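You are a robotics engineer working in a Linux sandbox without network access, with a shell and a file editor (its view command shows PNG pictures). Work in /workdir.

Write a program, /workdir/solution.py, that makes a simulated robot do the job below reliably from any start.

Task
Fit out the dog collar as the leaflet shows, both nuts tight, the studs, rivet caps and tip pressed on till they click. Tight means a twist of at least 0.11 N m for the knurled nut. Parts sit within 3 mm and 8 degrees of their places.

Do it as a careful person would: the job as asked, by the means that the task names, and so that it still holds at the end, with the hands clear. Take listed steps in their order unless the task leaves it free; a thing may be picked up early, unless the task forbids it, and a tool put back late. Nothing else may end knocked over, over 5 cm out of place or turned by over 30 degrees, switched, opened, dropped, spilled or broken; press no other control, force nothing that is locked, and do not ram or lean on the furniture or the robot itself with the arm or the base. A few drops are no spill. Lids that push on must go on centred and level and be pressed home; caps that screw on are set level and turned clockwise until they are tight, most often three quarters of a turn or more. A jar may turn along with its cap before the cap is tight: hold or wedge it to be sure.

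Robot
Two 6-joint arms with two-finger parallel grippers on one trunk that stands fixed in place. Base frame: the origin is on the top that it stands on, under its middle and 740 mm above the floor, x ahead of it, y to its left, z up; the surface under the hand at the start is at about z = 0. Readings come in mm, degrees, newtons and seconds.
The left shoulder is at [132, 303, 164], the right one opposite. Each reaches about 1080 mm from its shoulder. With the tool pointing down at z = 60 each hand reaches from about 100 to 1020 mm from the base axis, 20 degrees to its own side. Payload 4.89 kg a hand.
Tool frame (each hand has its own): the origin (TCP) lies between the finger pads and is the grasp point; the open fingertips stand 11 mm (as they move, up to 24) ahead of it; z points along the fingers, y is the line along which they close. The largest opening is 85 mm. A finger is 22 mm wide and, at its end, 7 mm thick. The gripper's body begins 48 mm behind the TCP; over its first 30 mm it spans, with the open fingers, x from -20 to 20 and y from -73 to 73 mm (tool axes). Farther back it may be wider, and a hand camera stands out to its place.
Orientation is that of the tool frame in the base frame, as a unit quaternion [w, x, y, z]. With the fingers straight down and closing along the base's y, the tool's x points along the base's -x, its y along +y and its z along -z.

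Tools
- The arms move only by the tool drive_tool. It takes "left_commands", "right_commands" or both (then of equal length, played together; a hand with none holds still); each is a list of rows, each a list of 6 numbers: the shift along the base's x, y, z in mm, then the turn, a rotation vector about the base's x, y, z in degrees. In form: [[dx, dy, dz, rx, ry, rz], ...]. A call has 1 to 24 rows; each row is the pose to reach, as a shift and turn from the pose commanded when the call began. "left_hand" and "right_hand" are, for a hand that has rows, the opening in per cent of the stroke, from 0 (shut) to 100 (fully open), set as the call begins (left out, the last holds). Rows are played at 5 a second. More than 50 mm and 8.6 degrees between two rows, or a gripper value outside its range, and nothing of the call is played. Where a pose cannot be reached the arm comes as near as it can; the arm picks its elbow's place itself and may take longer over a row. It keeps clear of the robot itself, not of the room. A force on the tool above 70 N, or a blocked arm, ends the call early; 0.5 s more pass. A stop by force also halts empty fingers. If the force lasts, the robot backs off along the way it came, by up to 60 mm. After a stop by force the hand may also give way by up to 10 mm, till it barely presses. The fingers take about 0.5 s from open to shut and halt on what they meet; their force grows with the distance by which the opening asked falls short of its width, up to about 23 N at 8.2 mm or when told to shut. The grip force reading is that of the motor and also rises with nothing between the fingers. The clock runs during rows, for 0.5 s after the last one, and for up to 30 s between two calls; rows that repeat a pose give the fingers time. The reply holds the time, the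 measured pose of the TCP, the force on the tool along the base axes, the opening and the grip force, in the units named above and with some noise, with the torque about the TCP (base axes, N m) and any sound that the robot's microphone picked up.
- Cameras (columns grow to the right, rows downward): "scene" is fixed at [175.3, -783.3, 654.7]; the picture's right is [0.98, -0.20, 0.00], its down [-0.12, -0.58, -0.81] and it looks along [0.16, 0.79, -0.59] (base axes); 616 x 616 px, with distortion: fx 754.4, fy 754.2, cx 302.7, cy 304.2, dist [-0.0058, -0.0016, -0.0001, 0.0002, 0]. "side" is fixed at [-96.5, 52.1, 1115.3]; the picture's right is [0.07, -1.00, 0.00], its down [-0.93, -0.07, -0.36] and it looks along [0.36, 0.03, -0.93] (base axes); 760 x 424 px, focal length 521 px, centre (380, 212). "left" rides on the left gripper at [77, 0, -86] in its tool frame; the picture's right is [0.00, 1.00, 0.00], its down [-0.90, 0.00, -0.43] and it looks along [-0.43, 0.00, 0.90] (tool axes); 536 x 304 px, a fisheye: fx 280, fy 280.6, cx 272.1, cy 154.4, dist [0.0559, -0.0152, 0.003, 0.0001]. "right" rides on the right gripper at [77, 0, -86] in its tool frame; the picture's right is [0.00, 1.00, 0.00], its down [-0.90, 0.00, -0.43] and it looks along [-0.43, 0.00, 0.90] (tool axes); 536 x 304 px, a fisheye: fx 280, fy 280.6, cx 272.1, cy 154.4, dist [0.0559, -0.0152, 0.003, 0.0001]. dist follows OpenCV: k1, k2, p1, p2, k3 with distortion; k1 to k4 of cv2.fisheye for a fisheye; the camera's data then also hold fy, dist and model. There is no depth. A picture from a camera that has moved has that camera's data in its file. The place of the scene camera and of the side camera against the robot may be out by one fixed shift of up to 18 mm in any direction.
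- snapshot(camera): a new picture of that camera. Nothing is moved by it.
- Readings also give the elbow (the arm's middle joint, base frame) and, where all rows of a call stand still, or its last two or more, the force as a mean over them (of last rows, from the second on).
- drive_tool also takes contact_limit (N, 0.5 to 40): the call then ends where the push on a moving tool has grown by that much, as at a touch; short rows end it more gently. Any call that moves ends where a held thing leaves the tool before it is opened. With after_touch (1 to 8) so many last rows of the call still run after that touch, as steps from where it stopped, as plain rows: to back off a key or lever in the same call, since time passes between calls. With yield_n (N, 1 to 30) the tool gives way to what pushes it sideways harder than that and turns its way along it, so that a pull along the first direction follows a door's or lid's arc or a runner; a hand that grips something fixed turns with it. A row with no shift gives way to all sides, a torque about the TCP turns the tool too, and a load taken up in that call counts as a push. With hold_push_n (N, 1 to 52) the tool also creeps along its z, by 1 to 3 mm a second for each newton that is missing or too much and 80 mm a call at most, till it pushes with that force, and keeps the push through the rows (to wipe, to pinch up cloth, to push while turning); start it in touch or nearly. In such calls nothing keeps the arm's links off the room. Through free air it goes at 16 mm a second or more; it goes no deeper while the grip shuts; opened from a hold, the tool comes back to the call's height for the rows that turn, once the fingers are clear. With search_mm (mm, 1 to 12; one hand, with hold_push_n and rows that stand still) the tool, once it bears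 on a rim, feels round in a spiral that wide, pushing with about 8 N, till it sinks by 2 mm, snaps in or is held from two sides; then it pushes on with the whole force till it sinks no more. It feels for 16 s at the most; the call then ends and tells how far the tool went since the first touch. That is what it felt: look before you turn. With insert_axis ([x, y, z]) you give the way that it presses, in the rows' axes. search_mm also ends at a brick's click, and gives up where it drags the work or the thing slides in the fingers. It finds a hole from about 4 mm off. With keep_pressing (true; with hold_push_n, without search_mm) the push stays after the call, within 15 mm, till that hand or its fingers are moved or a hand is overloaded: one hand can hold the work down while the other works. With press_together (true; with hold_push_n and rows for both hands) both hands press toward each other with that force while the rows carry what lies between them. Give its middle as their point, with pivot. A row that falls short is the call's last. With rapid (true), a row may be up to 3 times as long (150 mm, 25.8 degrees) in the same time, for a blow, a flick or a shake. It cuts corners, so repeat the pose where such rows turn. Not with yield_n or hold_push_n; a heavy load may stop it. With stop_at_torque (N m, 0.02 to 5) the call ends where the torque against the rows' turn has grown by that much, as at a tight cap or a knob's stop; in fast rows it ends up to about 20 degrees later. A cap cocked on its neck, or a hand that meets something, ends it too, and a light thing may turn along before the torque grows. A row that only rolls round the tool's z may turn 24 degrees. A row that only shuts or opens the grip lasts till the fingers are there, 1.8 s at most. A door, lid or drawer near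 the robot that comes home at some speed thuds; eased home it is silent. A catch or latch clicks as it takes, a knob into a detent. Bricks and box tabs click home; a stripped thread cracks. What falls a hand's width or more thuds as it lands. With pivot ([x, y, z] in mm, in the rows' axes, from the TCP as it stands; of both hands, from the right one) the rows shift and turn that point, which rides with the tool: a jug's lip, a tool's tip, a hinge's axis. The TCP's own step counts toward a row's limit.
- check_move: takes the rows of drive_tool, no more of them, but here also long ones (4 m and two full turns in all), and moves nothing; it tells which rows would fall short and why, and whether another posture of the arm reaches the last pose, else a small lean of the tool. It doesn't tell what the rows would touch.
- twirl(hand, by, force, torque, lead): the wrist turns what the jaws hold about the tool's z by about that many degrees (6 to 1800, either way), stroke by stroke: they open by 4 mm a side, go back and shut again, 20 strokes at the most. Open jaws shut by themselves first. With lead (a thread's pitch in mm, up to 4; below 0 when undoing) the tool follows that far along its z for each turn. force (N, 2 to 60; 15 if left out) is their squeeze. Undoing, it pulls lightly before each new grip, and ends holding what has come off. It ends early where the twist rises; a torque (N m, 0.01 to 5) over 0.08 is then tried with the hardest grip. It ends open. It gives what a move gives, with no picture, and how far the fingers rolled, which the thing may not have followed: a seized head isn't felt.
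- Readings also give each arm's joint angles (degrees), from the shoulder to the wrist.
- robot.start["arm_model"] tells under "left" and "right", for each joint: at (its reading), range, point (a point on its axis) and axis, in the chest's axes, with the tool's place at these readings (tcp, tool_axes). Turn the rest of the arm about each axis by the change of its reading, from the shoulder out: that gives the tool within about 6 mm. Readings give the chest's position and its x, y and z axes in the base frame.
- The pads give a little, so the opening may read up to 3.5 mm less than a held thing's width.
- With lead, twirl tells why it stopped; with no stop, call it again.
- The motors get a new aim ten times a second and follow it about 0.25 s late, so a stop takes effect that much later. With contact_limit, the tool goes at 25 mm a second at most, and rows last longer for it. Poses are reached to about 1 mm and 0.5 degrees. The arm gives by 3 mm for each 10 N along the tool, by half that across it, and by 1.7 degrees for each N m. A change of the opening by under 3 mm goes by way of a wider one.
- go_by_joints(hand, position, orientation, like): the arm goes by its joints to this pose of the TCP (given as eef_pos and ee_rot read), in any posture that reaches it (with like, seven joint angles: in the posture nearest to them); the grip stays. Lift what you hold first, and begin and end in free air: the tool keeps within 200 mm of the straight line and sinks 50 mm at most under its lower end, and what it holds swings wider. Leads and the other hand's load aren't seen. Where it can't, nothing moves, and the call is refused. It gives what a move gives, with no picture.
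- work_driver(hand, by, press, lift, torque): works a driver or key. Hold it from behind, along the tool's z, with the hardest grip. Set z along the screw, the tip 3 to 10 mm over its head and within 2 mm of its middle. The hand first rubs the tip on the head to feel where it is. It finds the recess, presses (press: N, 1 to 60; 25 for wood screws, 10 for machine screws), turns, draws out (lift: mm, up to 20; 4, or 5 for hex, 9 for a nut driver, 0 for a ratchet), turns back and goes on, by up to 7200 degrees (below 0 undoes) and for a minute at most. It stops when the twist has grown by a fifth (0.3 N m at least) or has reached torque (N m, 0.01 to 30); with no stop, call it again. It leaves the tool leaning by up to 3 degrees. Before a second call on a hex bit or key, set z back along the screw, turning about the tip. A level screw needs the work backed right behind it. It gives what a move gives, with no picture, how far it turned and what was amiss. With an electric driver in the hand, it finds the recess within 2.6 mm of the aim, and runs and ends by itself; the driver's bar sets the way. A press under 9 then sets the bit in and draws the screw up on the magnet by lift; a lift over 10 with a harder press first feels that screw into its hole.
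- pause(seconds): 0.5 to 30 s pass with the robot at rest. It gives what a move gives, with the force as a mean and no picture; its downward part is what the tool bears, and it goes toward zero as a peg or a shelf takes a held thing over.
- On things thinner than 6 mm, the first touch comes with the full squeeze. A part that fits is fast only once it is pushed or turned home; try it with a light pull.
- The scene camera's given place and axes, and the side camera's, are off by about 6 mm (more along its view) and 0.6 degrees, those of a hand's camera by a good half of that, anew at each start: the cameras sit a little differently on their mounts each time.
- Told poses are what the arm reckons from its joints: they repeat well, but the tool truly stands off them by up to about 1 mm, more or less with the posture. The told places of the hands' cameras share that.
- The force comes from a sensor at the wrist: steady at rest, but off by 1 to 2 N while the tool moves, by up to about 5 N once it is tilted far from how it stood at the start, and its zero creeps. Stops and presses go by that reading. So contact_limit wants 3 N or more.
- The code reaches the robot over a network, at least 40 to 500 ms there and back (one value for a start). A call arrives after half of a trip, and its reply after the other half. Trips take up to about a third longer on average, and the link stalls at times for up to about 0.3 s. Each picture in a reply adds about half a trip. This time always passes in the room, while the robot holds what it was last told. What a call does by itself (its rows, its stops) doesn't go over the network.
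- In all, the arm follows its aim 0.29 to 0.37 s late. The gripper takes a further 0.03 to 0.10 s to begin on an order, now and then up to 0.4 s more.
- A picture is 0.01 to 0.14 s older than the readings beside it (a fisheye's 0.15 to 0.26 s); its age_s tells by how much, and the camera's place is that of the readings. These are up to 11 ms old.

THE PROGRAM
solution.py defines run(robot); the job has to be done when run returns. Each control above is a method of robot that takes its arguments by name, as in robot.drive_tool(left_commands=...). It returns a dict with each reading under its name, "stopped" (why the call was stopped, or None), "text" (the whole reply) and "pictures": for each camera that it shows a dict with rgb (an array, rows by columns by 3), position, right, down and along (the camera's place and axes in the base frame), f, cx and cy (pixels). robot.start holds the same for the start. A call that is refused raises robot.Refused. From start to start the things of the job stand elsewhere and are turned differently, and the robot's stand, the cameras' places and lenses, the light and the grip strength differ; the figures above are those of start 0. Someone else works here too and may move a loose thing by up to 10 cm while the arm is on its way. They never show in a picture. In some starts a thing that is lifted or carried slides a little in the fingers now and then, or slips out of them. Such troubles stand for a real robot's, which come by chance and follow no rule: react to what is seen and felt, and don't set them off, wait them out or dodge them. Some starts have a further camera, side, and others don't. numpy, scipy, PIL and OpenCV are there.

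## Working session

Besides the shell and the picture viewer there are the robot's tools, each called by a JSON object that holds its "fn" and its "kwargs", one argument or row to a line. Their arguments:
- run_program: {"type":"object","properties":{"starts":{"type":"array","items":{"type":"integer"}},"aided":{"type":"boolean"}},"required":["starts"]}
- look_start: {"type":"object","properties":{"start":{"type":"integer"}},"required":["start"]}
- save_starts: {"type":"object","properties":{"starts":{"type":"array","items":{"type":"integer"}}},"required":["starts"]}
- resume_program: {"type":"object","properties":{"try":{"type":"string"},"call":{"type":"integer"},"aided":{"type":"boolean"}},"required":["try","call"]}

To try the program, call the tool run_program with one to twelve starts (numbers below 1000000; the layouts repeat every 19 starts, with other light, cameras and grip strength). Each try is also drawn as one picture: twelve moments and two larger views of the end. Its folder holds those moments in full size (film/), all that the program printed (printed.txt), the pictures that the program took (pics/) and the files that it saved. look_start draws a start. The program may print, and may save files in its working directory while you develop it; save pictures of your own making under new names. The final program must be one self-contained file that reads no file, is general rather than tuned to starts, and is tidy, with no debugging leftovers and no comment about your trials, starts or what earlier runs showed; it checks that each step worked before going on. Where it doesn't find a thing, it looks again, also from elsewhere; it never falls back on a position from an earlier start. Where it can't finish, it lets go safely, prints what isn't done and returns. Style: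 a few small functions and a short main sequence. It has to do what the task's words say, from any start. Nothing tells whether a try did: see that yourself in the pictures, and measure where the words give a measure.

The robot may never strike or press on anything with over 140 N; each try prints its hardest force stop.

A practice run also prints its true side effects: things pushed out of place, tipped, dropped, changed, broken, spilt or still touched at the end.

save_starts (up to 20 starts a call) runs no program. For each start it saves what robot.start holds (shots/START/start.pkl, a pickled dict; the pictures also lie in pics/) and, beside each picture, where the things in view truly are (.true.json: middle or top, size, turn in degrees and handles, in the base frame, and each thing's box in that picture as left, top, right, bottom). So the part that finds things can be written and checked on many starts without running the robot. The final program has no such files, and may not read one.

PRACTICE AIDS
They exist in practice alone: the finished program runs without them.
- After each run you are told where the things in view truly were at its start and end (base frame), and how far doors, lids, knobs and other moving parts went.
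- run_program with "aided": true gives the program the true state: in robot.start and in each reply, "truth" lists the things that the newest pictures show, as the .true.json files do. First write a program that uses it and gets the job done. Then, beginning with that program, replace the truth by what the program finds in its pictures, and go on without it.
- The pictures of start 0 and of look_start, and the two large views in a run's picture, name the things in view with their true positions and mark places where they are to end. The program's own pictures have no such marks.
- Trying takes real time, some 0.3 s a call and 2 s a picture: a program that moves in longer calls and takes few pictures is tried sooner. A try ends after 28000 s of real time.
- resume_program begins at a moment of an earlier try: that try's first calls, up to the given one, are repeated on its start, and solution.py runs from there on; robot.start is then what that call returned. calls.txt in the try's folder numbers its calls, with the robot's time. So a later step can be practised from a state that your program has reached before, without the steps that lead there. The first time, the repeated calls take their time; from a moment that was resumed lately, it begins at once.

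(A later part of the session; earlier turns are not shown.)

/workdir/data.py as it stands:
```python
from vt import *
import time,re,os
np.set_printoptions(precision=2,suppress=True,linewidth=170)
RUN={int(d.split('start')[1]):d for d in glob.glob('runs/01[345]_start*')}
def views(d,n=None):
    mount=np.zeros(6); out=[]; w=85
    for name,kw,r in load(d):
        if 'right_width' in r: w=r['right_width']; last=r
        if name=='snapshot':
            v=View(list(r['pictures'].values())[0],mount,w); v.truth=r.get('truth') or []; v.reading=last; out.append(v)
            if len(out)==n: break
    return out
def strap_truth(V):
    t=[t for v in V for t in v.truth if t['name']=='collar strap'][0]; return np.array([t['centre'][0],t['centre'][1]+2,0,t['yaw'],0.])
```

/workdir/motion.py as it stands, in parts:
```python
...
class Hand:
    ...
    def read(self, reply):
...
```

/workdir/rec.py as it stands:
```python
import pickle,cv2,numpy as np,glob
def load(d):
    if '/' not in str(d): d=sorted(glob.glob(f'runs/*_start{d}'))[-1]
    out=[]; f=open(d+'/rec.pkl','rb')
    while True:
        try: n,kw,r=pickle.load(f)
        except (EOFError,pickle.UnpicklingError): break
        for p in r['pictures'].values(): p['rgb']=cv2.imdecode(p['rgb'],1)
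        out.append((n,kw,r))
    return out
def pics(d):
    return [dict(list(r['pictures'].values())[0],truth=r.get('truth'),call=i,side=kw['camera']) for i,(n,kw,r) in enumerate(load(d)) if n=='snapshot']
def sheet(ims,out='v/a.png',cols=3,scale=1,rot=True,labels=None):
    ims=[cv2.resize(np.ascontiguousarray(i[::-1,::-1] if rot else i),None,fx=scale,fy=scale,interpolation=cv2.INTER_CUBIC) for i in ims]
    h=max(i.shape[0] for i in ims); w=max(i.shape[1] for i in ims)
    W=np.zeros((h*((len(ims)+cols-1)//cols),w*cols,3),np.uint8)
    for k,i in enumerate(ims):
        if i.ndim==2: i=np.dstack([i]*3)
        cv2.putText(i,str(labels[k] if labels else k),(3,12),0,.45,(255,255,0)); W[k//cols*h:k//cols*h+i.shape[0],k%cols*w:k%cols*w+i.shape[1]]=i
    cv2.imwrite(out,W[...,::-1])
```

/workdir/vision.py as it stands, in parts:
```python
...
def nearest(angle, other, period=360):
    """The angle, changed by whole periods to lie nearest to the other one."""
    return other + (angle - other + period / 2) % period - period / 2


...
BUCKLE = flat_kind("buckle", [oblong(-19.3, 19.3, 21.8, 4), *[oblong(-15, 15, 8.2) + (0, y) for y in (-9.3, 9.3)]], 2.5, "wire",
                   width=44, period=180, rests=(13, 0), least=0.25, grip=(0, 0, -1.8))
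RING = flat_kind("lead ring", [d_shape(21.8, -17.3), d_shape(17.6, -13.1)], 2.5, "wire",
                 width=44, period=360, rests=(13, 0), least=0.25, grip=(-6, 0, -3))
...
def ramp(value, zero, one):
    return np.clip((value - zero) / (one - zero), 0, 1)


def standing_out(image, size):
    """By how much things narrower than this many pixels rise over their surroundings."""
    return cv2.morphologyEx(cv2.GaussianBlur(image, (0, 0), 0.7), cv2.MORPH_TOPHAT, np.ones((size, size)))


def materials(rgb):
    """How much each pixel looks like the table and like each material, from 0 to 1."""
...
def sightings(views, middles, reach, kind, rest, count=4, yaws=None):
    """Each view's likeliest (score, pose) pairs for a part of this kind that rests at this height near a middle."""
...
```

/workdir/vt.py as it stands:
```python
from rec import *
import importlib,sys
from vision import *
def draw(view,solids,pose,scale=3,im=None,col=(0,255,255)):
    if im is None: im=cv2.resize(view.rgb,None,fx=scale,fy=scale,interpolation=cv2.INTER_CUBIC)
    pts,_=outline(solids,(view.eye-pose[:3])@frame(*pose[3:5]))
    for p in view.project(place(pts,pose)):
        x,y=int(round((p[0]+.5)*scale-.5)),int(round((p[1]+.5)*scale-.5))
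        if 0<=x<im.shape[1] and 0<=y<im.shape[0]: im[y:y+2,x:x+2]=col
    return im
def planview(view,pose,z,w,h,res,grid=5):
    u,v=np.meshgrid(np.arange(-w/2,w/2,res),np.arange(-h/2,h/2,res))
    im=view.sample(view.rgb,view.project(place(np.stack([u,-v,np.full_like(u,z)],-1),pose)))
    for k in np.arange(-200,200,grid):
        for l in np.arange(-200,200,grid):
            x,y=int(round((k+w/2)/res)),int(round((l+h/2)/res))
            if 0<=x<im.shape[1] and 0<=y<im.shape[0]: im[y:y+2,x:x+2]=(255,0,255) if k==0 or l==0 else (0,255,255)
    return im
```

```bash
cd /workdir && cat t_held.py; cat > t_wire2.py <<'E'
from data import *
import vision, ast
from multiprocessing import Pool
def variants(rgb):
    light = np.log(cv2.GaussianBlur(rgb.astype(np.float32), (0, 0), 0.6) + 4)
    cool = light[..., 2] - light[..., 1]; g=light[...,1]
    return dict(old=ramp(standing_out(-cool,15),.1,.4), **{f'k{k}':ramp(standing_out(g-2*cool,k),.1,.35) for k in (11,13,15)}, k15b=ramp(standing_out(g-2*cool,15),.15,.5))
def one(d):
    L=open(d+'/log.txt').read().split('\n'); out=[]; pic=0; items=[]
    for l in L:
        if l.startswith('CALIB'): mount=ast.literal_eval(re.findall(r'\[.*?\]',l)[1])
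        if m:=re.match(r'  #\d+ picture (\d+)',l): pic=int(m[1])
        if m:=re.match(r'(LOCATE|SEATED) (buckle|lead ring).*TRUE (buckle|lead ring) (\[.*?\]) yaw (\S+) tilt \S+ \[(\S+),',l): items.append((m[1],m[2],pic,ast.literal_eval(m[4]),float(m[5]),float(m[6])))
    V=views(d,max(i[2] for i in items)+1); V[0].mount[:]=mount
    for tag,name,pic,c,yaw,z in items:
        v=V[pic]; kind=BUCKLE if name=='buckle' else RING
        for key,w in variants(v.rgb).items():
            v.materials['wire']=w
            s,p=sightings([v],[np.array(c,float)],12,kind,z,1)[0]
            wrong=max(sightings([v],[np.array(c,float)],12,kind,zz,1)[0][0] for zz in (0,13) if abs(zz-z)>6)
            out.append((tag,name,key,s,wrong,np.hypot(*(p[:2]-c[:2])),abs(nearest(p[3]-yaw,0,kind.period))))
    return out
if __name__=='__main__':
    R=sum(Pool(2).map(one,sorted(glob.glob('runs/019_start*'))[:11]),[])
    for k in sorted({r[:3] for r in R}):
        a=np.array([r[3:] for r in R if r[:3]==k]); print(k,len(a),'score',np.sort(a[:,0])[:3],'margin',np.sort(a[:,0]-a[:,1])[:3],'err',np.sort(a[:,2])[-3:],'yaw',np.sort(a[:,3])[-2:])
E
time python3 t_wire2.py
```

```text
import sys,re,glob
from rec import *
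from vision import *
K={k.name:k for k in PARTS}
def held(d):
    t=open(d+'/log.txt').read(); L=load(d)
    P=[(list(r['pictures'].values())[0],r['right_width'] if 'right_width' in r else None,i) for i,(n,kw,r) in enumerate(L) if n=='snapshot']
    mount=np.array(eval(re.search(r'CALIB \[.*?\] \S+ (\[.*\])',t)[1]))
    for m in re.finditer(r'picture (\d+)\nHELD ([a-z ]+?) (?:sight|fit).* (\[[^\]]*\]) TRUE (.*)',t):
        p,w,i=P[int(m[1])]
        w=[r['right_width'] for n,kw,r in L[:i] if 'right_width' in r][-1]
        yield K[m[2]],View(p,mount.copy(),w),np.array(eval(m[3])),m[4]
if __name__=='__main__':
    rows=[]
    for d in sorted(glob.glob('runs/01[678]_*')):
        if 'CALIB' not in open(d+'/log.txt').read(): continue
        for kind,view,due,tr in held(d):
            fit,share=align([view],kind.solids,due,[1.5,1.5,0,bool(kind.period),0])
            f2,s2=align([view],kind.solids,due,[1.5,1.5,0,bool(kind.period),4*bool(kind.period)],(4,3,2,1.5))
            o=(fit-due)[:3]@view.tool_axes; o2=(f2-due)[:3]@view.tool_axes
            m=re.search(r'tilt (\d+) \[(\S+),',tr)
            rows.append((kind.name,d[5:],share,o[0],o[1],s2,o2[0],f2[4],int(m[1]),float(m[2])-due[2]))
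    for name in K:
        R=[r for r in rows if r[0]==name]
        print(name,' '.join(f"[{r[2]:.2f} {r[3]:+.1f} {r[4]:+.1f}"+(f"|{r[6]:+.1f} p{r[7]:+.0f}/{r[8]}" if K[name].period else f"/{r[8]}")+f" z{r[9]:+.0f}]" for r in R[::(3 if len(R)>20 else 1)]+R[-1:]*(len(R)>20)))
('LOCATE', 'buckle', 'k11') 26 score [0.76 0.8  0.82] margin [0.05 0.05 0.05] err [1.38 1.55 1.64] yaw [1.92 2.31]
('LOCATE', 'buckle', 'k13') 26 score [0.76 0.77 0.81] margin [0.05 0.05 0.06] err [1.38 1.4  1.55] yaw [1.92 2.31]
('LOCATE', 'buckle', 'k15') 26 score [0.73 0.75 0.79] margin [0.05 0.05 0.06] err [1.4  1.55 1.64] yaw [2.01 2.31]
('LOCATE', 'buckle', 'k15b') 26 score [0.74 0.81 0.87] margin [0.05 0.05 0.05] err [1.38 1.4  1.55] yaw [1.79 1.92]
('LOCATE', 'buckle', 'old') 26 score [0.68 0.7  0.72] margin [0.03 0.03 0.03] err [1.29 1.38 1.38] yaw [1.92 2.31]
('LOCATE', 'lead ring', 'k11') 24 score [0.79 0.85 0.85] margin [0.04 0.04 0.04] err [1.38 1.39 1.39] yaw [2.12 2.44]
('LOCATE', 'lead ring', 'k13') 24 score [0.77 0.84 0.84] margin [0.04 0.04 0.04] err [1.39 1.39 1.54] yaw [2.12 2.44]
('LOCATE', 'lead ring', 'k15') 24 score [0.76 0.83 0.83] margin [0.04 0.04 0.04] err [1.39 1.39 1.54] yaw [2.12 2.44]
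('LOCATE', 'lead ring', 'k15b') 24 score [0.83 0.88 0.88] margin [0.04 0.04 0.05] err [1.38 1.39 1.39] yaw [2.12 2.44]
('LOCATE', 'lead ring', 'old') 24 score [0.72 0.82 0.86] margin [0.03 0.04 0.04] err [1.38 1.39 1.4 ] yaw [1.98 2.44]
('SEATED', 'buckle', 'k11') 11 score [0.77 0.79 0.79] margin [0.22 0.23 0.24] err [0.81 1.11 1.8 ] yaw [0.82 1.08]
('SEATED', 'buckle', 'k13') 11 score [0.77 0.77 0.78] margin [0.2  0.23 0.23] err [1.11 1.23 1.8 ] yaw [0.82 1.08]
('SEATED', 'buckle', 'k15') 11 score [0.74 0.76 0.76] margin [0.19 0.21 0.23] err [1.11 1.23 1.8 ] yaw [0.82 1.08]
('SEATED', 'buckle', 'k15b') 11 score [0.76 0.8  0.8 ] margin [0.19 0.23 0.23] err [1.11 1.23 1.8 ] yaw [0.82 1.08]
('SEATED', 'buckle', 'old') 11 score [0.6  0.74 0.74] margin [0.11 0.13 0.14] err [1.23 1.24 1.27] yaw [0.82 1.89]
('SEATED', 'lead ring', 'k11') 10 score [0.74 0.76 0.76] margin [0.1  0.12 0.15] err [1.18 1.2  1.23] yaw [1.73 2.55]
('SEATED', 'lead ring', 'k13') 10 score [0.74 0.76 0.76] margin [0.11 0.12 0.15] err [1.18 1.2  1.23] yaw [1.73 2.55]
('SEATED', 'lead ring', 'k15') 10 score [0.74 0.75 0.75] margin [0.11 0.12 0.14] err [1.18 1.2  1.23] yaw [1.73 2.55]
('SEATED', 'lead ring', 'k15b') 10 score [0.76 0.77 0.8 ] margin [0.11 0.12 0.15] err [1.18 1.2  1.23] yaw [1.73 2.55]
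('SEATED', 'lead ring', 'old') 10 score [0.68 0.73 0.76] margin [0.02 0.08 0.09] err [1.18 1.2  1.23] yaw [2.55 2.9 ]
real	1m39.136s
user	2m57.472s
sys	0m0.666s
```

```bash
cd /workdir && for s in 103 107 109 104; do echo "== $s"; grep -vE "^  #|^LEAD|^PLAN" runs/019_start$s/log.txt | grep -B5 -A1 "^MISHAP" | cut -c1-230; done; grep -B7 "^MISHAP" runs/019_start104/log.txt | cut -c1-200
```

```text
== 103
HELD buckle fit 0.65 [1.04, 0.36, 0.0] -0.53 [0.65, 0.59, 0.49, 0.5] [296.3, 289.03, 41.78, -90.0, 0.0] TRUE buckle [296.0, 288.0, 45.0] yaw 90.0 tilt 1 [42.0, 48.0]
STRAP 0.54 [-0.08, -0.86, 0.29, -0.05, 0.01]
LOWERED 4 [-0.13, 0.15, -0.14, -0.16, -0.0] False
STRAP 0.69 [0.2, -1.31, 0.71, -0.0, 0.03]
SEATED buckle 0.77 [-0.21, 0.24, 0.0] 0.54 [0.26, 2.5, 0.0] [295.57, 288.95, 17.0, -90.0, 0.0] TRUE buckle [296.0, 288.0, 20.0] yaw 90.0 tilt 0 [17.0, 22.0]
MISHAP the buckle is not in its place
===== buckle -239
== 107
SEATED buckle 0.75 [-0.22, -0.42, -0.03] 0.6 [-0.09, 1.63, 0.42] [394.94, 238.73, 17.0, -90.02, 0.0] TRUE buckle [395.0, 238.0, 20.0] yaw 90.0 tilt 0 [17.0, 22.0]
===== lead ring -129
LOCATE lead ring 0.82 0.49 [194.03, 119.03, 13.0, 289.58, 0.0] TRUE lead ring [196.0, 120.0, 16.0] yaw -67.0 tilt 0 [13.0, 18.0]
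LOCATE lead ring 0.87 0.44 [197.02, 118.32, 13.0, 293.15, 0.0] TRUE lead ring [196.0, 120.0, 16.0] yaw -67.0 tilt 0 [13.0, 18.0]
HELD lead ring fit 0.78 [2.04, 0.5, 0.0] 2.36 [0.49, 0.78, 0.53, 0.44] [394.36, 128.45, 41.85, -90.02, 0.0] TRUE lead ring [395.0, 130.0, 44.0] yaw -90.0 tilt 1 [41.0, 47.0]
MISHAP the lead ring has slid in the fingers
===== lead ring -129
== 109
SEATED teal stud 0.84 [-0.46, -0.65, 89.98] 0.7 [-0.27, -0.29, -0.04] [345.31, 94.48, 17.0, -90.02, 0.0] TRUE stone stud [345.0, 95.0, 24.0] yaw -111.0 tilt 0 [17.0, 30.0]
===== cone stud -63
LOCATE cone stud 0.58 0.71 [273.58, -106.84, 0.0, 0.0, 0.0] TRUE cone stud [274.0, -107.0, 9.0] yaw -66.0 tilt 0 [0.0, 18.0]
LOCATE cone stud 0.71 0.81 [273.74, -106.75, 0.0, 0.0, 0.0] TRUE cone stud [274.0, -107.0, 9.0] yaw -66.0 tilt 0 [0.0, 18.0]
HELD cone stud fit 0.82 [-2.2, -0.06, 0.02] 0.0 [0.82, 0.26, 0.82, 0.26] [344.74, 62.26, 41.68, 90.0, 0.0] TRUE cone stud [345.0, 63.0, 53.0] yaw 23.0 tilt 0 [44.0, 62.0]
MISHAP the cone stud has slid in the fingers
===== cone stud -63
== 104
SEATED knurled nut 0.57 [-0.24, -0.11, 90.13] 0.67 [-0.09, -0.11, 0.11] [394.61, 255.33, 27.2, -90.02, 0.0] TRUE knurled nut [395.0, 255.0, 33.0] yaw -155.0 tilt 0 [27.0, 38.0]
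===== knurled nut -161
PICK FAILED no knurled nut is there
LOCATE knurled nut 0.85 0.88 [499.61, 365.77, 0.0, 0.0, 0.0] TRUE knurled nut [500.0, 366.0, 5.0] yaw 9.0 tilt 0 [0.0, 11.0]
LOCATE knurled nut 0.85 0.9 [499.67, 365.89, 0.0, 0.0, 0.0] TRUE knurled nut [500.0, 366.0, 5.0] yaw 9.0 tilt 0 [0.0, 11.0]
MISHAP the part slipped out of the fingers
Traceback (most recent call last):
LOCATE knurled nut 0.85 0.9 [499.67, 365.89, 0.0, 0.0, 0.0] TRUE knurled nut [500.0, 366.0, 5.0] yaw 9.0 tilt 0 [0.0, 11.0]
  #238 326.8 9 r [499.8, 365.8, 26.3] 0 F [0.6, -0.2, -0.1] Mz 0.02 w 26.9 0.0 
  #239 328.0 1 r [499.8, 365.8, 26.3] 0 F [0.7, 0.1, -0.1] Mz 0.01 w 17.7 28.8 
  #240 329.6 4 r [499.6, 365.8, 41.0] 0 F [0.5, 0.3, -0.9] Mz 0.01 w 17.7 28.9 
  #241 331.7 24 r [335.7, 358.6, 71.1] 6 F [0.9, 0.1, -0.6] Mz -0.03 w 0.0 23.3 stopped in row 8 (right hand): the held thing left the tool; the commanded pose is now the measured one
MISHAP the part slipped out of the fingers
```

```bash
cd /workdir && grep -hE "^SEATED (buckle|lead|cover|name)" runs/019_start*/log.txt | sort -s -k2,2 | cut -c8-200 | sed 's/TRUE [a-z ]*//; s/, 0.0\]/]/'; grep -h "^SEARCHED" runs/019_start*/log.txt | cut -c1-80
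```

```text
buckle 0.6 [-0.33, 0.95, 0.02] 0.54 [-0.46, -1.22, -0.16] [394.71, -11.35, 17.0, -90.06] [394.0, -10.0, 20.0] yaw 90.0 tilt 0 [17.0, 22.0]
buckle 0.77 [0.1, -0.96, -0.09] 0.61 [0.58, 0.06, 0.09] [396.34, 89.12, 17.0, -90.01] [395.0, 89.0, 20.0] yaw 90.0 tilt 0 [17.0, 22.0]
buckle 0.77 [-0.21, 0.24] 0.54 [0.26, 2.5, 0.0] [295.57, 288.95, 17.0, -90.0, 0.0] [296.0, 288.0, 20.0] yaw 90.0 tilt 0 [17.0, 22.0]
buckle 0.8 [0.52, -0.04, 0.05] 0.61 [0.24, 1.97, -0.17] [295.57, 288.95, 17.0, -90.0] [296.0, 288.0, 20.0] yaw -90.0 tilt 0 [17.0, 22.0]
buckle 0.74 [-0.58, -0.43, -0.06] 0.59 [-0.76, -0.34, -0.18] [394.62, 289.33, 17.0, -90.02] [395.0, 289.0, 20.0] yaw 90.0 tilt 0 [17.0, 22.0]
buckle 0.83 [0.08, 0.68, 0.02] 0.58 [-0.04, 0.04, 0.12] [394.93, 189.37, 17.0, -90.02] [395.0, 189.0, 20.0] yaw 90.0 tilt 0 [17.0, 22.0]
buckle 0.81 [-0.25, 1.3, -0.09] 0.62 [-0.1, 0.67, -0.23] [395.18, 238.42, 17.0, -90.06] [395.0, 240.0, 20.0] yaw 90.0 tilt 0 [17.0, 22.0]
buckle 0.75 [-0.22, -0.42, -0.03] 0.6 [-0.09, 1.63, 0.42] [394.94, 238.73, 17.0, -90.02] [395.0, 238.0, 20.0] yaw 90.0 tilt 0 [17.0, 22.0]
buckle 0.76 [0.06, 0.36, -0.02] 0.68 [0.25, -1.53, 0.07] [294.37, 289.49, 17.0, -89.94] [295.0, 289.0, 20.0] yaw 90.0 tilt 0 [17.0, 22.0]
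buckle 0.78 [0.01, -0.61, 0.01] 0.76 [-0.03, 0.16, 0.57] [345.37, 238.48, 17.0, -90.02] [345.0, 238.0, 20.0] yaw 91.0 tilt 0 [17.0, 22.0]
buckle 0.82 [0.32, 0.18, -0.02] 0.67 [0.15, 1.83, 0.11] [395.27, 89.64, 17.0, -89.87] [395.0, 88.0, 20.0] yaw 90.0 tilt 0 [17.0, 22.0]
cover tab 0.36 [-0.07, 0.2, -0.07] 0.79 [-0.49, -0.11, -0.6] [394.65, -67.35, 21.5, -90.06] [395.0, -67.0, 25.0] yaw 90.0 tilt 0 [22.0, 27.0]
cover tab 0.31 [0.15, -0.74, -0.08] 0.77 [0.76, -0.23, 0.12] [396.33, 33.12, 21.5, -90.01] [396.0, 33.0, 25.0] yaw 90.0 tilt 0 [22.0, 27.0]
cover tab 0.28 [0.48, -0.23, -0.01] 0.61 [0.38, -0.17, 0.55] [295.57, 232.95, 21.5, -90.0] [296.0, 233.0, 25.0] yaw 90.0 tilt 0 [22.0, 27.0]
cover tab 0.29 [-0.56, -0.09, -0.06] 0.81 [-0.82, -0.48, -0.51] [394.6, 233.33, 21.5, -90.02] [394.0, 233.0, 25.0] yaw 90.0 tilt 0 [22.0, 27.0]
cover tab 0.33 [-0.67, 0.22, -0.03] 0.72 [-0.62, -0.24, -0.28] [395.12, 182.42, 21.5, -90.06] [395.0, 183.0, 25.0] yaw 90.0 tilt 0 [22.0, 27.0]
cover tab 0.37 [-0.07, 0.42, -0.13] 0.82 [-0.39, 0.43, -0.52] [394.92, 182.73, 21.5, -90.02] [395.0, 183.0, 25.0] yaw 90.0 tilt 0 [22.0, 27.0]
cover tab 0.34 [-0.81, 0.05, 0.02] 0.77 [-0.57, -0.33, -0.05] [294.43, 233.49, 21.5, -89.94] [295.0, 234.0, 25.0] yaw 90.0 tilt 0 [22.0, 27.0]
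cover tab 0.36 [-0.64, -0.35, -0.06] 0.79 [-0.6, -0.45] [345.34, 182.48, 21.5, -90.02, 0.0] [345.0, 183.0, 25.0] yaw 90.0 tilt 0 [22.0, 27.0]
cover tab 0.29 [0.07, 0.62, -0.08] 0.74 [0.12, 0.1, -1.07] [395.39, 33.64, 21.5, -89.87] [396.0, 33.0, 25.0] yaw 90.0 tilt 0 [22.0, 27.0]
lead ring 0.68 [-0.6, 0.29, 0.04] 0.48 [0.46, -0.14, -1.81] [394.59, -121.35, 17.0, -90.06] [395.0, -121.0, 20.0] yaw -89.0 tilt 0 [17.0, 22.0]
lead ring 0.78 [0.28, -0.24, -0.14] 0.55 [1.14, -0.61, -0.51] [396.32, -20.88, 17.0, -90.01] [395.0, -21.0, 20.0] yaw -91.0 tilt 0 [17.0, 22.0]
lead ring 0.77 [0.56, 0.16, -0.07] 0.64 [0.59, -1.16, -0.29] [295.56, 178.95, 17.0, -90.0] [296.0, 179.0, 20.0] yaw -89.0 tilt 0 [17.0, 22.0]
lead ring 0.73 [-0.63, 0.16] 0.63 [0.69, -1.71, 0.76] [394.59, 179.33, 17.0, -90.02, 0.0] [395.0, 179.0, 20.0] yaw -89.0 tilt 0 [17.0, 22.0]
lead ring 0.82 [-0.42, -0.35, -1.93] 0.67 [0.01, -1.32, 0.52] [394.89, 79.37, 17.0, -90.02] [394.0, 79.0, 20.0] yaw -90.0 tilt 0 [17.0, 22.0]
lead ring 0.83 [0.18, -0.31, 0.03] 0.67 [0.85, -1.83, 1.36] [395.06, 128.42, 17.0, -90.06] [395.0, 129.0, 20.0] yaw -89.0 tilt 0 [17.0, 22.0]
lead ring 0.77 [-0.03, 0.08, -0.08] 0.71 [0.85, 0.62, 0.05] [394.9, 128.73, 17.0, -90.02] [395.0, 129.0, 20.0] yaw -89.0 tilt 0 [17.0, 22.0]
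lead ring 0.82 [1.15, -0.61, 1.81] 0.55 [1.82, -0.7, 0.55] [294.5, 179.49, 17.0, -89.94] [296.0, 178.0, 20.0] yaw -89.0 tilt 0 [17.0, 22.0]
lead ring 0.82 [0.11, -0.21, -0.08] 0.6 [0.48, -0.69, -0.03] [345.32, 128.48, 17.0, -90.02] [345.0, 129.0, 20.0] yaw -90.0 tilt 0 [17.0, 22.0]
lead ring 0.84 [0.64, -0.53, -0.08] 0.67 [1.24, -1.73, 0.86] [395.51, -20.36, 17.0, -89.87] [396.0, -21.0, 20.0] yaw -89.0 tilt 0 [17.0, 22.0]
name plate 0.89 [-0.46, 0.56, -0.0] 0.89 [-0.49, 0.48, 0.19] [394.42, -280.35, 17.0, -90.06] [394.0, -280.0, 19.0] yaw 90.0 tilt 0 [17.0, 20.0]
name plate 0.85 [-0.3, -0.04, 0.02] 0.87 [-0.05, 0.17, 0.83] [396.29, -179.88, 17.0, -90.01] [395.0, -181.0, 19.0] yaw 91.0 tilt 0 [17.0, 20.0]
name plate 0.87 [-0.23, -1.16, 0.14] 0.88 [-0.05, -0.88, 0.45] [295.55, 19.95, 17.0, -90.0] [295.0, 19.0, 19.0] yaw 90.0 tilt 0 [17.0, 20.0]
name plate 0.88 [0.05, 0.08] 0.91 [0.07, 0.33, 0.07] [394.89, -30.58, 17.0, -90.06, 0.0] [395.0, -30.0, 19.0] yaw 90.0 tilt 0 [17.0, 20.0]
name plate 0.84 [-0.62, 0.13, 0.04] 0.86 [-0.56, 0.4, 0.41] [394.85, -30.27, 17.0, -90.02] [394.0, -30.0, 19.0] yaw 90.0 tilt 0 [17.0, 20.0]
name plate 0.87 [-0.74, -0.48, 0.03] 0.85 [-0.45, -0.22, 0.3] [294.67, 20.49, 17.0, -89.94] [294.0, 20.0, 19.0] yaw 90.0 tilt 0 [17.0, 20.0]
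name plate 0.86 [0.14, -0.44, 0.06] 0.86 [0.08, -0.67, 0.59] [345.25, -30.52, 17.0, -90.02] [345.0, -30.0, 19.0] yaw 90.0 tilt 0 [17.0, 20.0]
name plate 0.89 [0.24, 0.26, 0.03] 0.91 [0.02, 0.82, -0.52] [395.86, -179.36, 17.0, -89.87] [396.0, -179.0, 19.0] yaw 89.0 tilt 0 [17.0, 20.0]
SEARCHED [1.58, -0.47, 3.36, 0.06, 0.0] False
SEARCHED [-0.8, 0.0, 0.6, -0.15, 0.65] True
SEARCHED [-1.29, 0.05, 1.92, -0.63, -1.13] False
SEARCHED [0.2, 0.89, 0.66, 0.55, -0.41] True
SEARCHED [0.25, 1.3, 2.06, 0.5, 0.97] False
SEARCHED [0.56, 0.22, 1.58, 0.02, -0.49] True
SEARCHED [-0.52, 1.29, -0.69, -0.12, 2.35] True
```

```bash
cd /workdir && for s in 101 102 103 106 107 109 110; do echo -n "$s snaps: "; grep -c "heard: snap" runs/019_start$s/log.txt; grep -A400 "===== strap tip" runs/019_start$s/log.txt | grep -E "^(HELD|LOWERED|SEARCHED|SEATED|MISHAP)" | cut -c1-60 | tr '\n' '|'; echo; done; grep -ho "heard: [a-z ]*" runs/019_start*/log.txt | sort | uniq -c
```

```text
101 snaps: 9
HELD strap tip fit 0.65 [-0.41, -0.17, -0.0] 0.08 [0.65, 0.3|LOWERED 4 [-0.12, 0.23, 5.76, 0.38, 0.4] False|LOWERED 4 [-0.02, 0.23, 5.76, 0.38, 0.4] False|SEARCHED [1.58, -0.47, 3.36, 0.06, 0.0] False|LOWERED 11 [1.48, -0.47, 3.36, 0.14, 0.0] False|LOWERED 22 [0.12, -0.05, 1.52, 0.14, 0.0] True|SEATED strap tip 0.06 [0.31, 1.06, 0.1] 0.49 [0.31, 0.08, 0.|
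102 snaps: 9
HELD strap tip fit 0.62 [-0.01, 0.35, -0.0] -0.36 [0.62, 0.2|LOWERED 4 [-0.5, 0.0, 5.5, -0.15, 0.32] False|LOWERED 4 [-0.5, 0.0, 5.3, -0.15, 0.32] False|SEARCHED [-0.8, 0.0, 0.6, -0.15, 0.65] True|SEATED strap tip 0.15 [-0.4, -0.21, -0.07] 0.81 [-0.18, -0.0|
103 snaps: 9
HELD strap tip fit 0.77 [0.1, 0.3, 0.0] -1.26 [0.77, 0.59, 0|LOWERED 4 [0.11, 0.05, 5.52, -0.16, -0.08] False|LOWERED 4 [0.11, 0.05, 5.52, -0.16, -0.08] False|SEARCHED [-1.29, 0.05, 1.92, -0.63, -1.13] False|LOWERED 11 [-0.89, -0.25, 0.82, -0.16, -0.32] True|SEATED strap tip 0.15 [-0.01, 0.39, 0.03] 0.69 [-0.11, -0.54|
106 snaps: 9
HELD strap tip fit 0.74 [-0.34, 0.05, -0.0] -0.47 [0.74, 0.4|LOWERED 4 [0.2, 0.19, 5.46, 0.47, 0.16] False|LOWERED 4 [0.3, 0.19, 5.46, 0.47, 0.16] False|SEARCHED [0.2, 0.89, 0.66, 0.55, -0.41] True|SEATED strap tip 0.07 [-0.6, 0.19, 0.1] 0.55 [-0.62, 0.04, 0|
107 snaps: 9
HELD strap tip fit 0.6 [0.15, 0.22, -0.02] -0.78 [0.57, 0.6,|LOWERED 4 [0.15, -0.0, 4.06, 0.51, 0.41] False|LOWERED 4 [0.15, -0.0, 4.06, 0.51, 0.49] False|SEARCHED [0.25, 1.3, 2.06, 0.5, 0.97] False|LOWERED 11 [0.25, 1.2, 1.76, 0.5, 0.81] False|LOWERED 22 [0.32, 0.47, 1.72, 0.5, 0.97] True|SEATED strap tip 0.19 [0.09, -0.3, -0.01] 0.87 [-0.18, 0.56,|
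109 snaps: 9
HELD strap tip fit 0.73 [-0.16, -0.02, 0.0] 0.12 [0.73, 0.55|LOWERED 4 [0.26, -0.08, 5.98, 0.02, -0.32] False|LOWERED 4 [0.26, -0.08, 5.98, 0.02, -0.49] False|SEARCHED [0.56, 0.22, 1.58, 0.02, -0.49] True|SEATED strap tip 0.11 [0.04, 0.58, 0.12] 0.65 [0.03, -0.03, |
110 snaps: 9
HELD strap tip fit 0.52 [0.01, 0.11, 0.0] 0.39 [0.52, 0.31, |LOWERED 4 [-0.22, -0.11, 3.81, 0.36, 0.16] False|LOWERED 4 [-0.22, -0.01, 3.81, 0.36, 0.16] False|SEARCHED [-0.52, 1.29, -0.69, -0.12, 2.35] True|SEATED strap tip 0.15 [-0.32, 0.01, -2.02] 0.75 [0.04, 0.87,|
     13 heard: snap
     57 heard: snap 
```

```bash
cd /workdir && grep -l "left the tool" runs/*/log.txt | while read f; do echo $f; grep -B2 "left the tool" $f | cut -c1-150; done; ls runs | awk -F_ '{print $1}' | uniq -c | tr '\n' ' '
```

```text
runs/006_start0/log.txt
down 75.2 [205.6, 264.3, 36.0] [-0.5  0.1 -0.1] F [-0.7, -0.3, -0.2] M [0.07, -0.1, 0.02] w 58.0 0.1 |  
grip 77.4 [205.9, 264.5, 41.8] [-0.2 -0.   0.1] F [-0.8, -1.0, 13.5] M [0.03, -0.01, -0.01] w 5.6 3.4 |  
lift 78.9 [206.1, 264.5, 60.4] [-0.2  0.1  0.1] F [-0.1, 0.0, 0.2] M [0.03, -0.02, 0.01] w 0.0 18.7 | stopped in row 1 (right hand): the held thing le
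runs/016_start17/log.txt
  #102 201.5 1 r [473.5, 185.0, 26.4] 0 F [-0.1, 0.3, 0.8] Mz 0.0 w 17.6 31.5 
  #103 202.9 3 r [472.4, 185.0, 46.5] 0 F [-0.3, 0.1, 0.3] Mz -0.01 w 0.0 25.8 
  #104 203.9 24 r [472.5, 185.0, 46.3] 0 F [0.0, 0.4, 0.3] Mz 0.0 w 0.0 26.2 stopped in row 1 (right hand): the held thing left the tool; the commande
MISHAP stopped in row 1 (right hand): the held thing left the tool; the commanded pose is now the measured one
--
  #372 595.6 1 r [273.3, -171.6, 26.0] 0 F [-1.1, -0.6, 1.0] Mz -0.01 w 11.5 31.4 
  #373 597.1 3 r [273.2, -171.5, 46.3] 0 F [-1.3, -0.5, -0.1] Mz -0.01 w 11.5 31.8 
  #374 600.5 19 r [372.9, -132.7, 71.6] 59 F [-0.7, 0.0, 0.7] Mz -0.01 w 0.0 26.4 stopped in row 14 (right hand): the held thing left the tool; the co
MISHAP stopped in row 14 (right hand): the held thing left the tool; the commanded pose is now the measured one
runs/018_start19/log.txt
  #41 86.7 1 r [253.2, -101.4, 25.8] 31 F [0.2, 0.1, 0.5] Mz 0.01 w 38.1 36.8 
  #42 88.2 3 r [253.1, -101.3, 46.1] 31 F [0.7, 0.6, -0.3] Mz -0.01 w 38.1 36.8 
  #43 90.2 15 r [333.2, -119.1, 71.9] 43 F [1.0, 0.0, 0.5] Mz 0.02 w 0.0 29.3 stopped in row 7 (right hand): the held thing left the tool; the command
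--
  File "solution.py", line 469, in go
    raise Mishap(reply["stopped"])
<run_path>.Mishap: stopped in row 7 (right hand): the held thing left the tool; the commanded pose is now the measured one
runs/019_start104/log.txt
  #239 328.0 1 r [499.8, 365.8, 26.3] 0 F [0.7, 0.1, -0.1] Mz 0.01 w 17.7 28.8 
  #240 329.6 4 r [499.6, 365.8, 41.0] 0 F [0.5, 0.3, -0.9] Mz 0.01 w 17.7 28.9 
  #241 331.7 24 r [335.7, 358.6, 71.1] 6 F [0.9, 0.1, -0.6] Mz -0.03 w 0.0 23.3 stopped in row 8 (right hand): the held thing left the tool; the comma
      1 002       1 003       1 004       1 005       1 006       1 007       1 008       3 010       6 011       3 012       4 013      12 014       3 015       4 016       4 017       4 018      12 019 
```

```bash
cd /workdir && python3 - <<'E'
from data import *
from collections import defaultdict
H=defaultdict(list)
for s,d in RUN.items():
    for n,kw,r in load(d):
        for t in r.get('truth') or []:
            H[t['name']].append((t['foot_top_z'][1],*t['centre'][:2]))
for k,v in H.items():
    v=np.array(v); print(k,'top',v[:,0].max(),'x',v[:,1].min(),v[:,1].max(),'y',v[:,2].min(),v[:,2].max())
E
grep -hE "^SEATED (knurl|rivet|teal|cone|red|strap)" runs/019_start*/log.txt | python3 -c "
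import sys,re,numpy as np,collections
D=collections.defaultdict(list)
for l in sys.stdin:
    m=re.match(r'SEATED (.*?) [\d.]+ \[.*?\] ([\d.]+) (\[.*?\])',l); D[m[1]].append((float(m[2]),np.hypot(*eval(m[3])[:2])))
for k,v in D.items(): v=np.array(v); print(k,len(v),np.sort(v[:,0])[:3],np.sort(v[:,1])[-3:].round(2))"
```

```text
buckle top 18.0 x 161.0 280.0 y 20.0 363.0
lead ring top 18.0 x 155.0 278.0 y -45.0 299.0
cover tab top 18.0 x 154.0 307.0 y -122.0 219.0
name plate top 16.0 x 107.0 251.0 y -123.0 225.0
knurled nut top 11.0 x 80.0 516.0 y -124.0 367.0
rivet cap top 10.0 x 26.0 509.0 y -415.0 408.0
stone stud top 13.0 x 13.0 527.0 y -602.0 279.0
cone stud top 18.0 x 5.0 531.0 y -373.0 181.0
strap tip top 14.0 x 76.0 416.0 y -514.0 16.0
collar strap top 33.0 x 295.0 395.0 y -252.0 98.0
pattern card top 153.0 x 494.0 646.0 y -139.0 620.0
leaflet top 265.0 x 482.0 623.0 y -569.0 -184.0
tip rest top 16.0 x 180.0 280.0 y -525.0 -175.0
parts rest top 13.0 x 154.0 278.0 y -62.0 281.0
letter n type top 26.0 x 340.0 440.0 y 210.0 510.0
letter a type top 26.0 x 265.0 365.0 y 210.0 510.0
letter d type top 26.0 x 190.0 290.0 y 210.0 510.0
letter i type top 26.0 x 365.0 365.0 y 270.0 270.0
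letter o type top 26.0 x 290.0 290.0 y 275.0 275.0
knurled nut 17 [0.59 0.61 0.61] [0.67 0.82 1.03]
rivet cap 16 [0.83 0.85 0.86] [0.61 0.63 0.67]
teal stud 15 [0.53 0.6  0.68] [0.74 0.91 1.37]
cone stud 16 [0.72 0.74 0.74] [0.45 0.57 0.83]
red stud 16 [0.66 0.67 0.75] [0.58 0.71 0.71]
strap tip 7 [0.49 0.55 0.65] [0.59 0.62 0.87]
```

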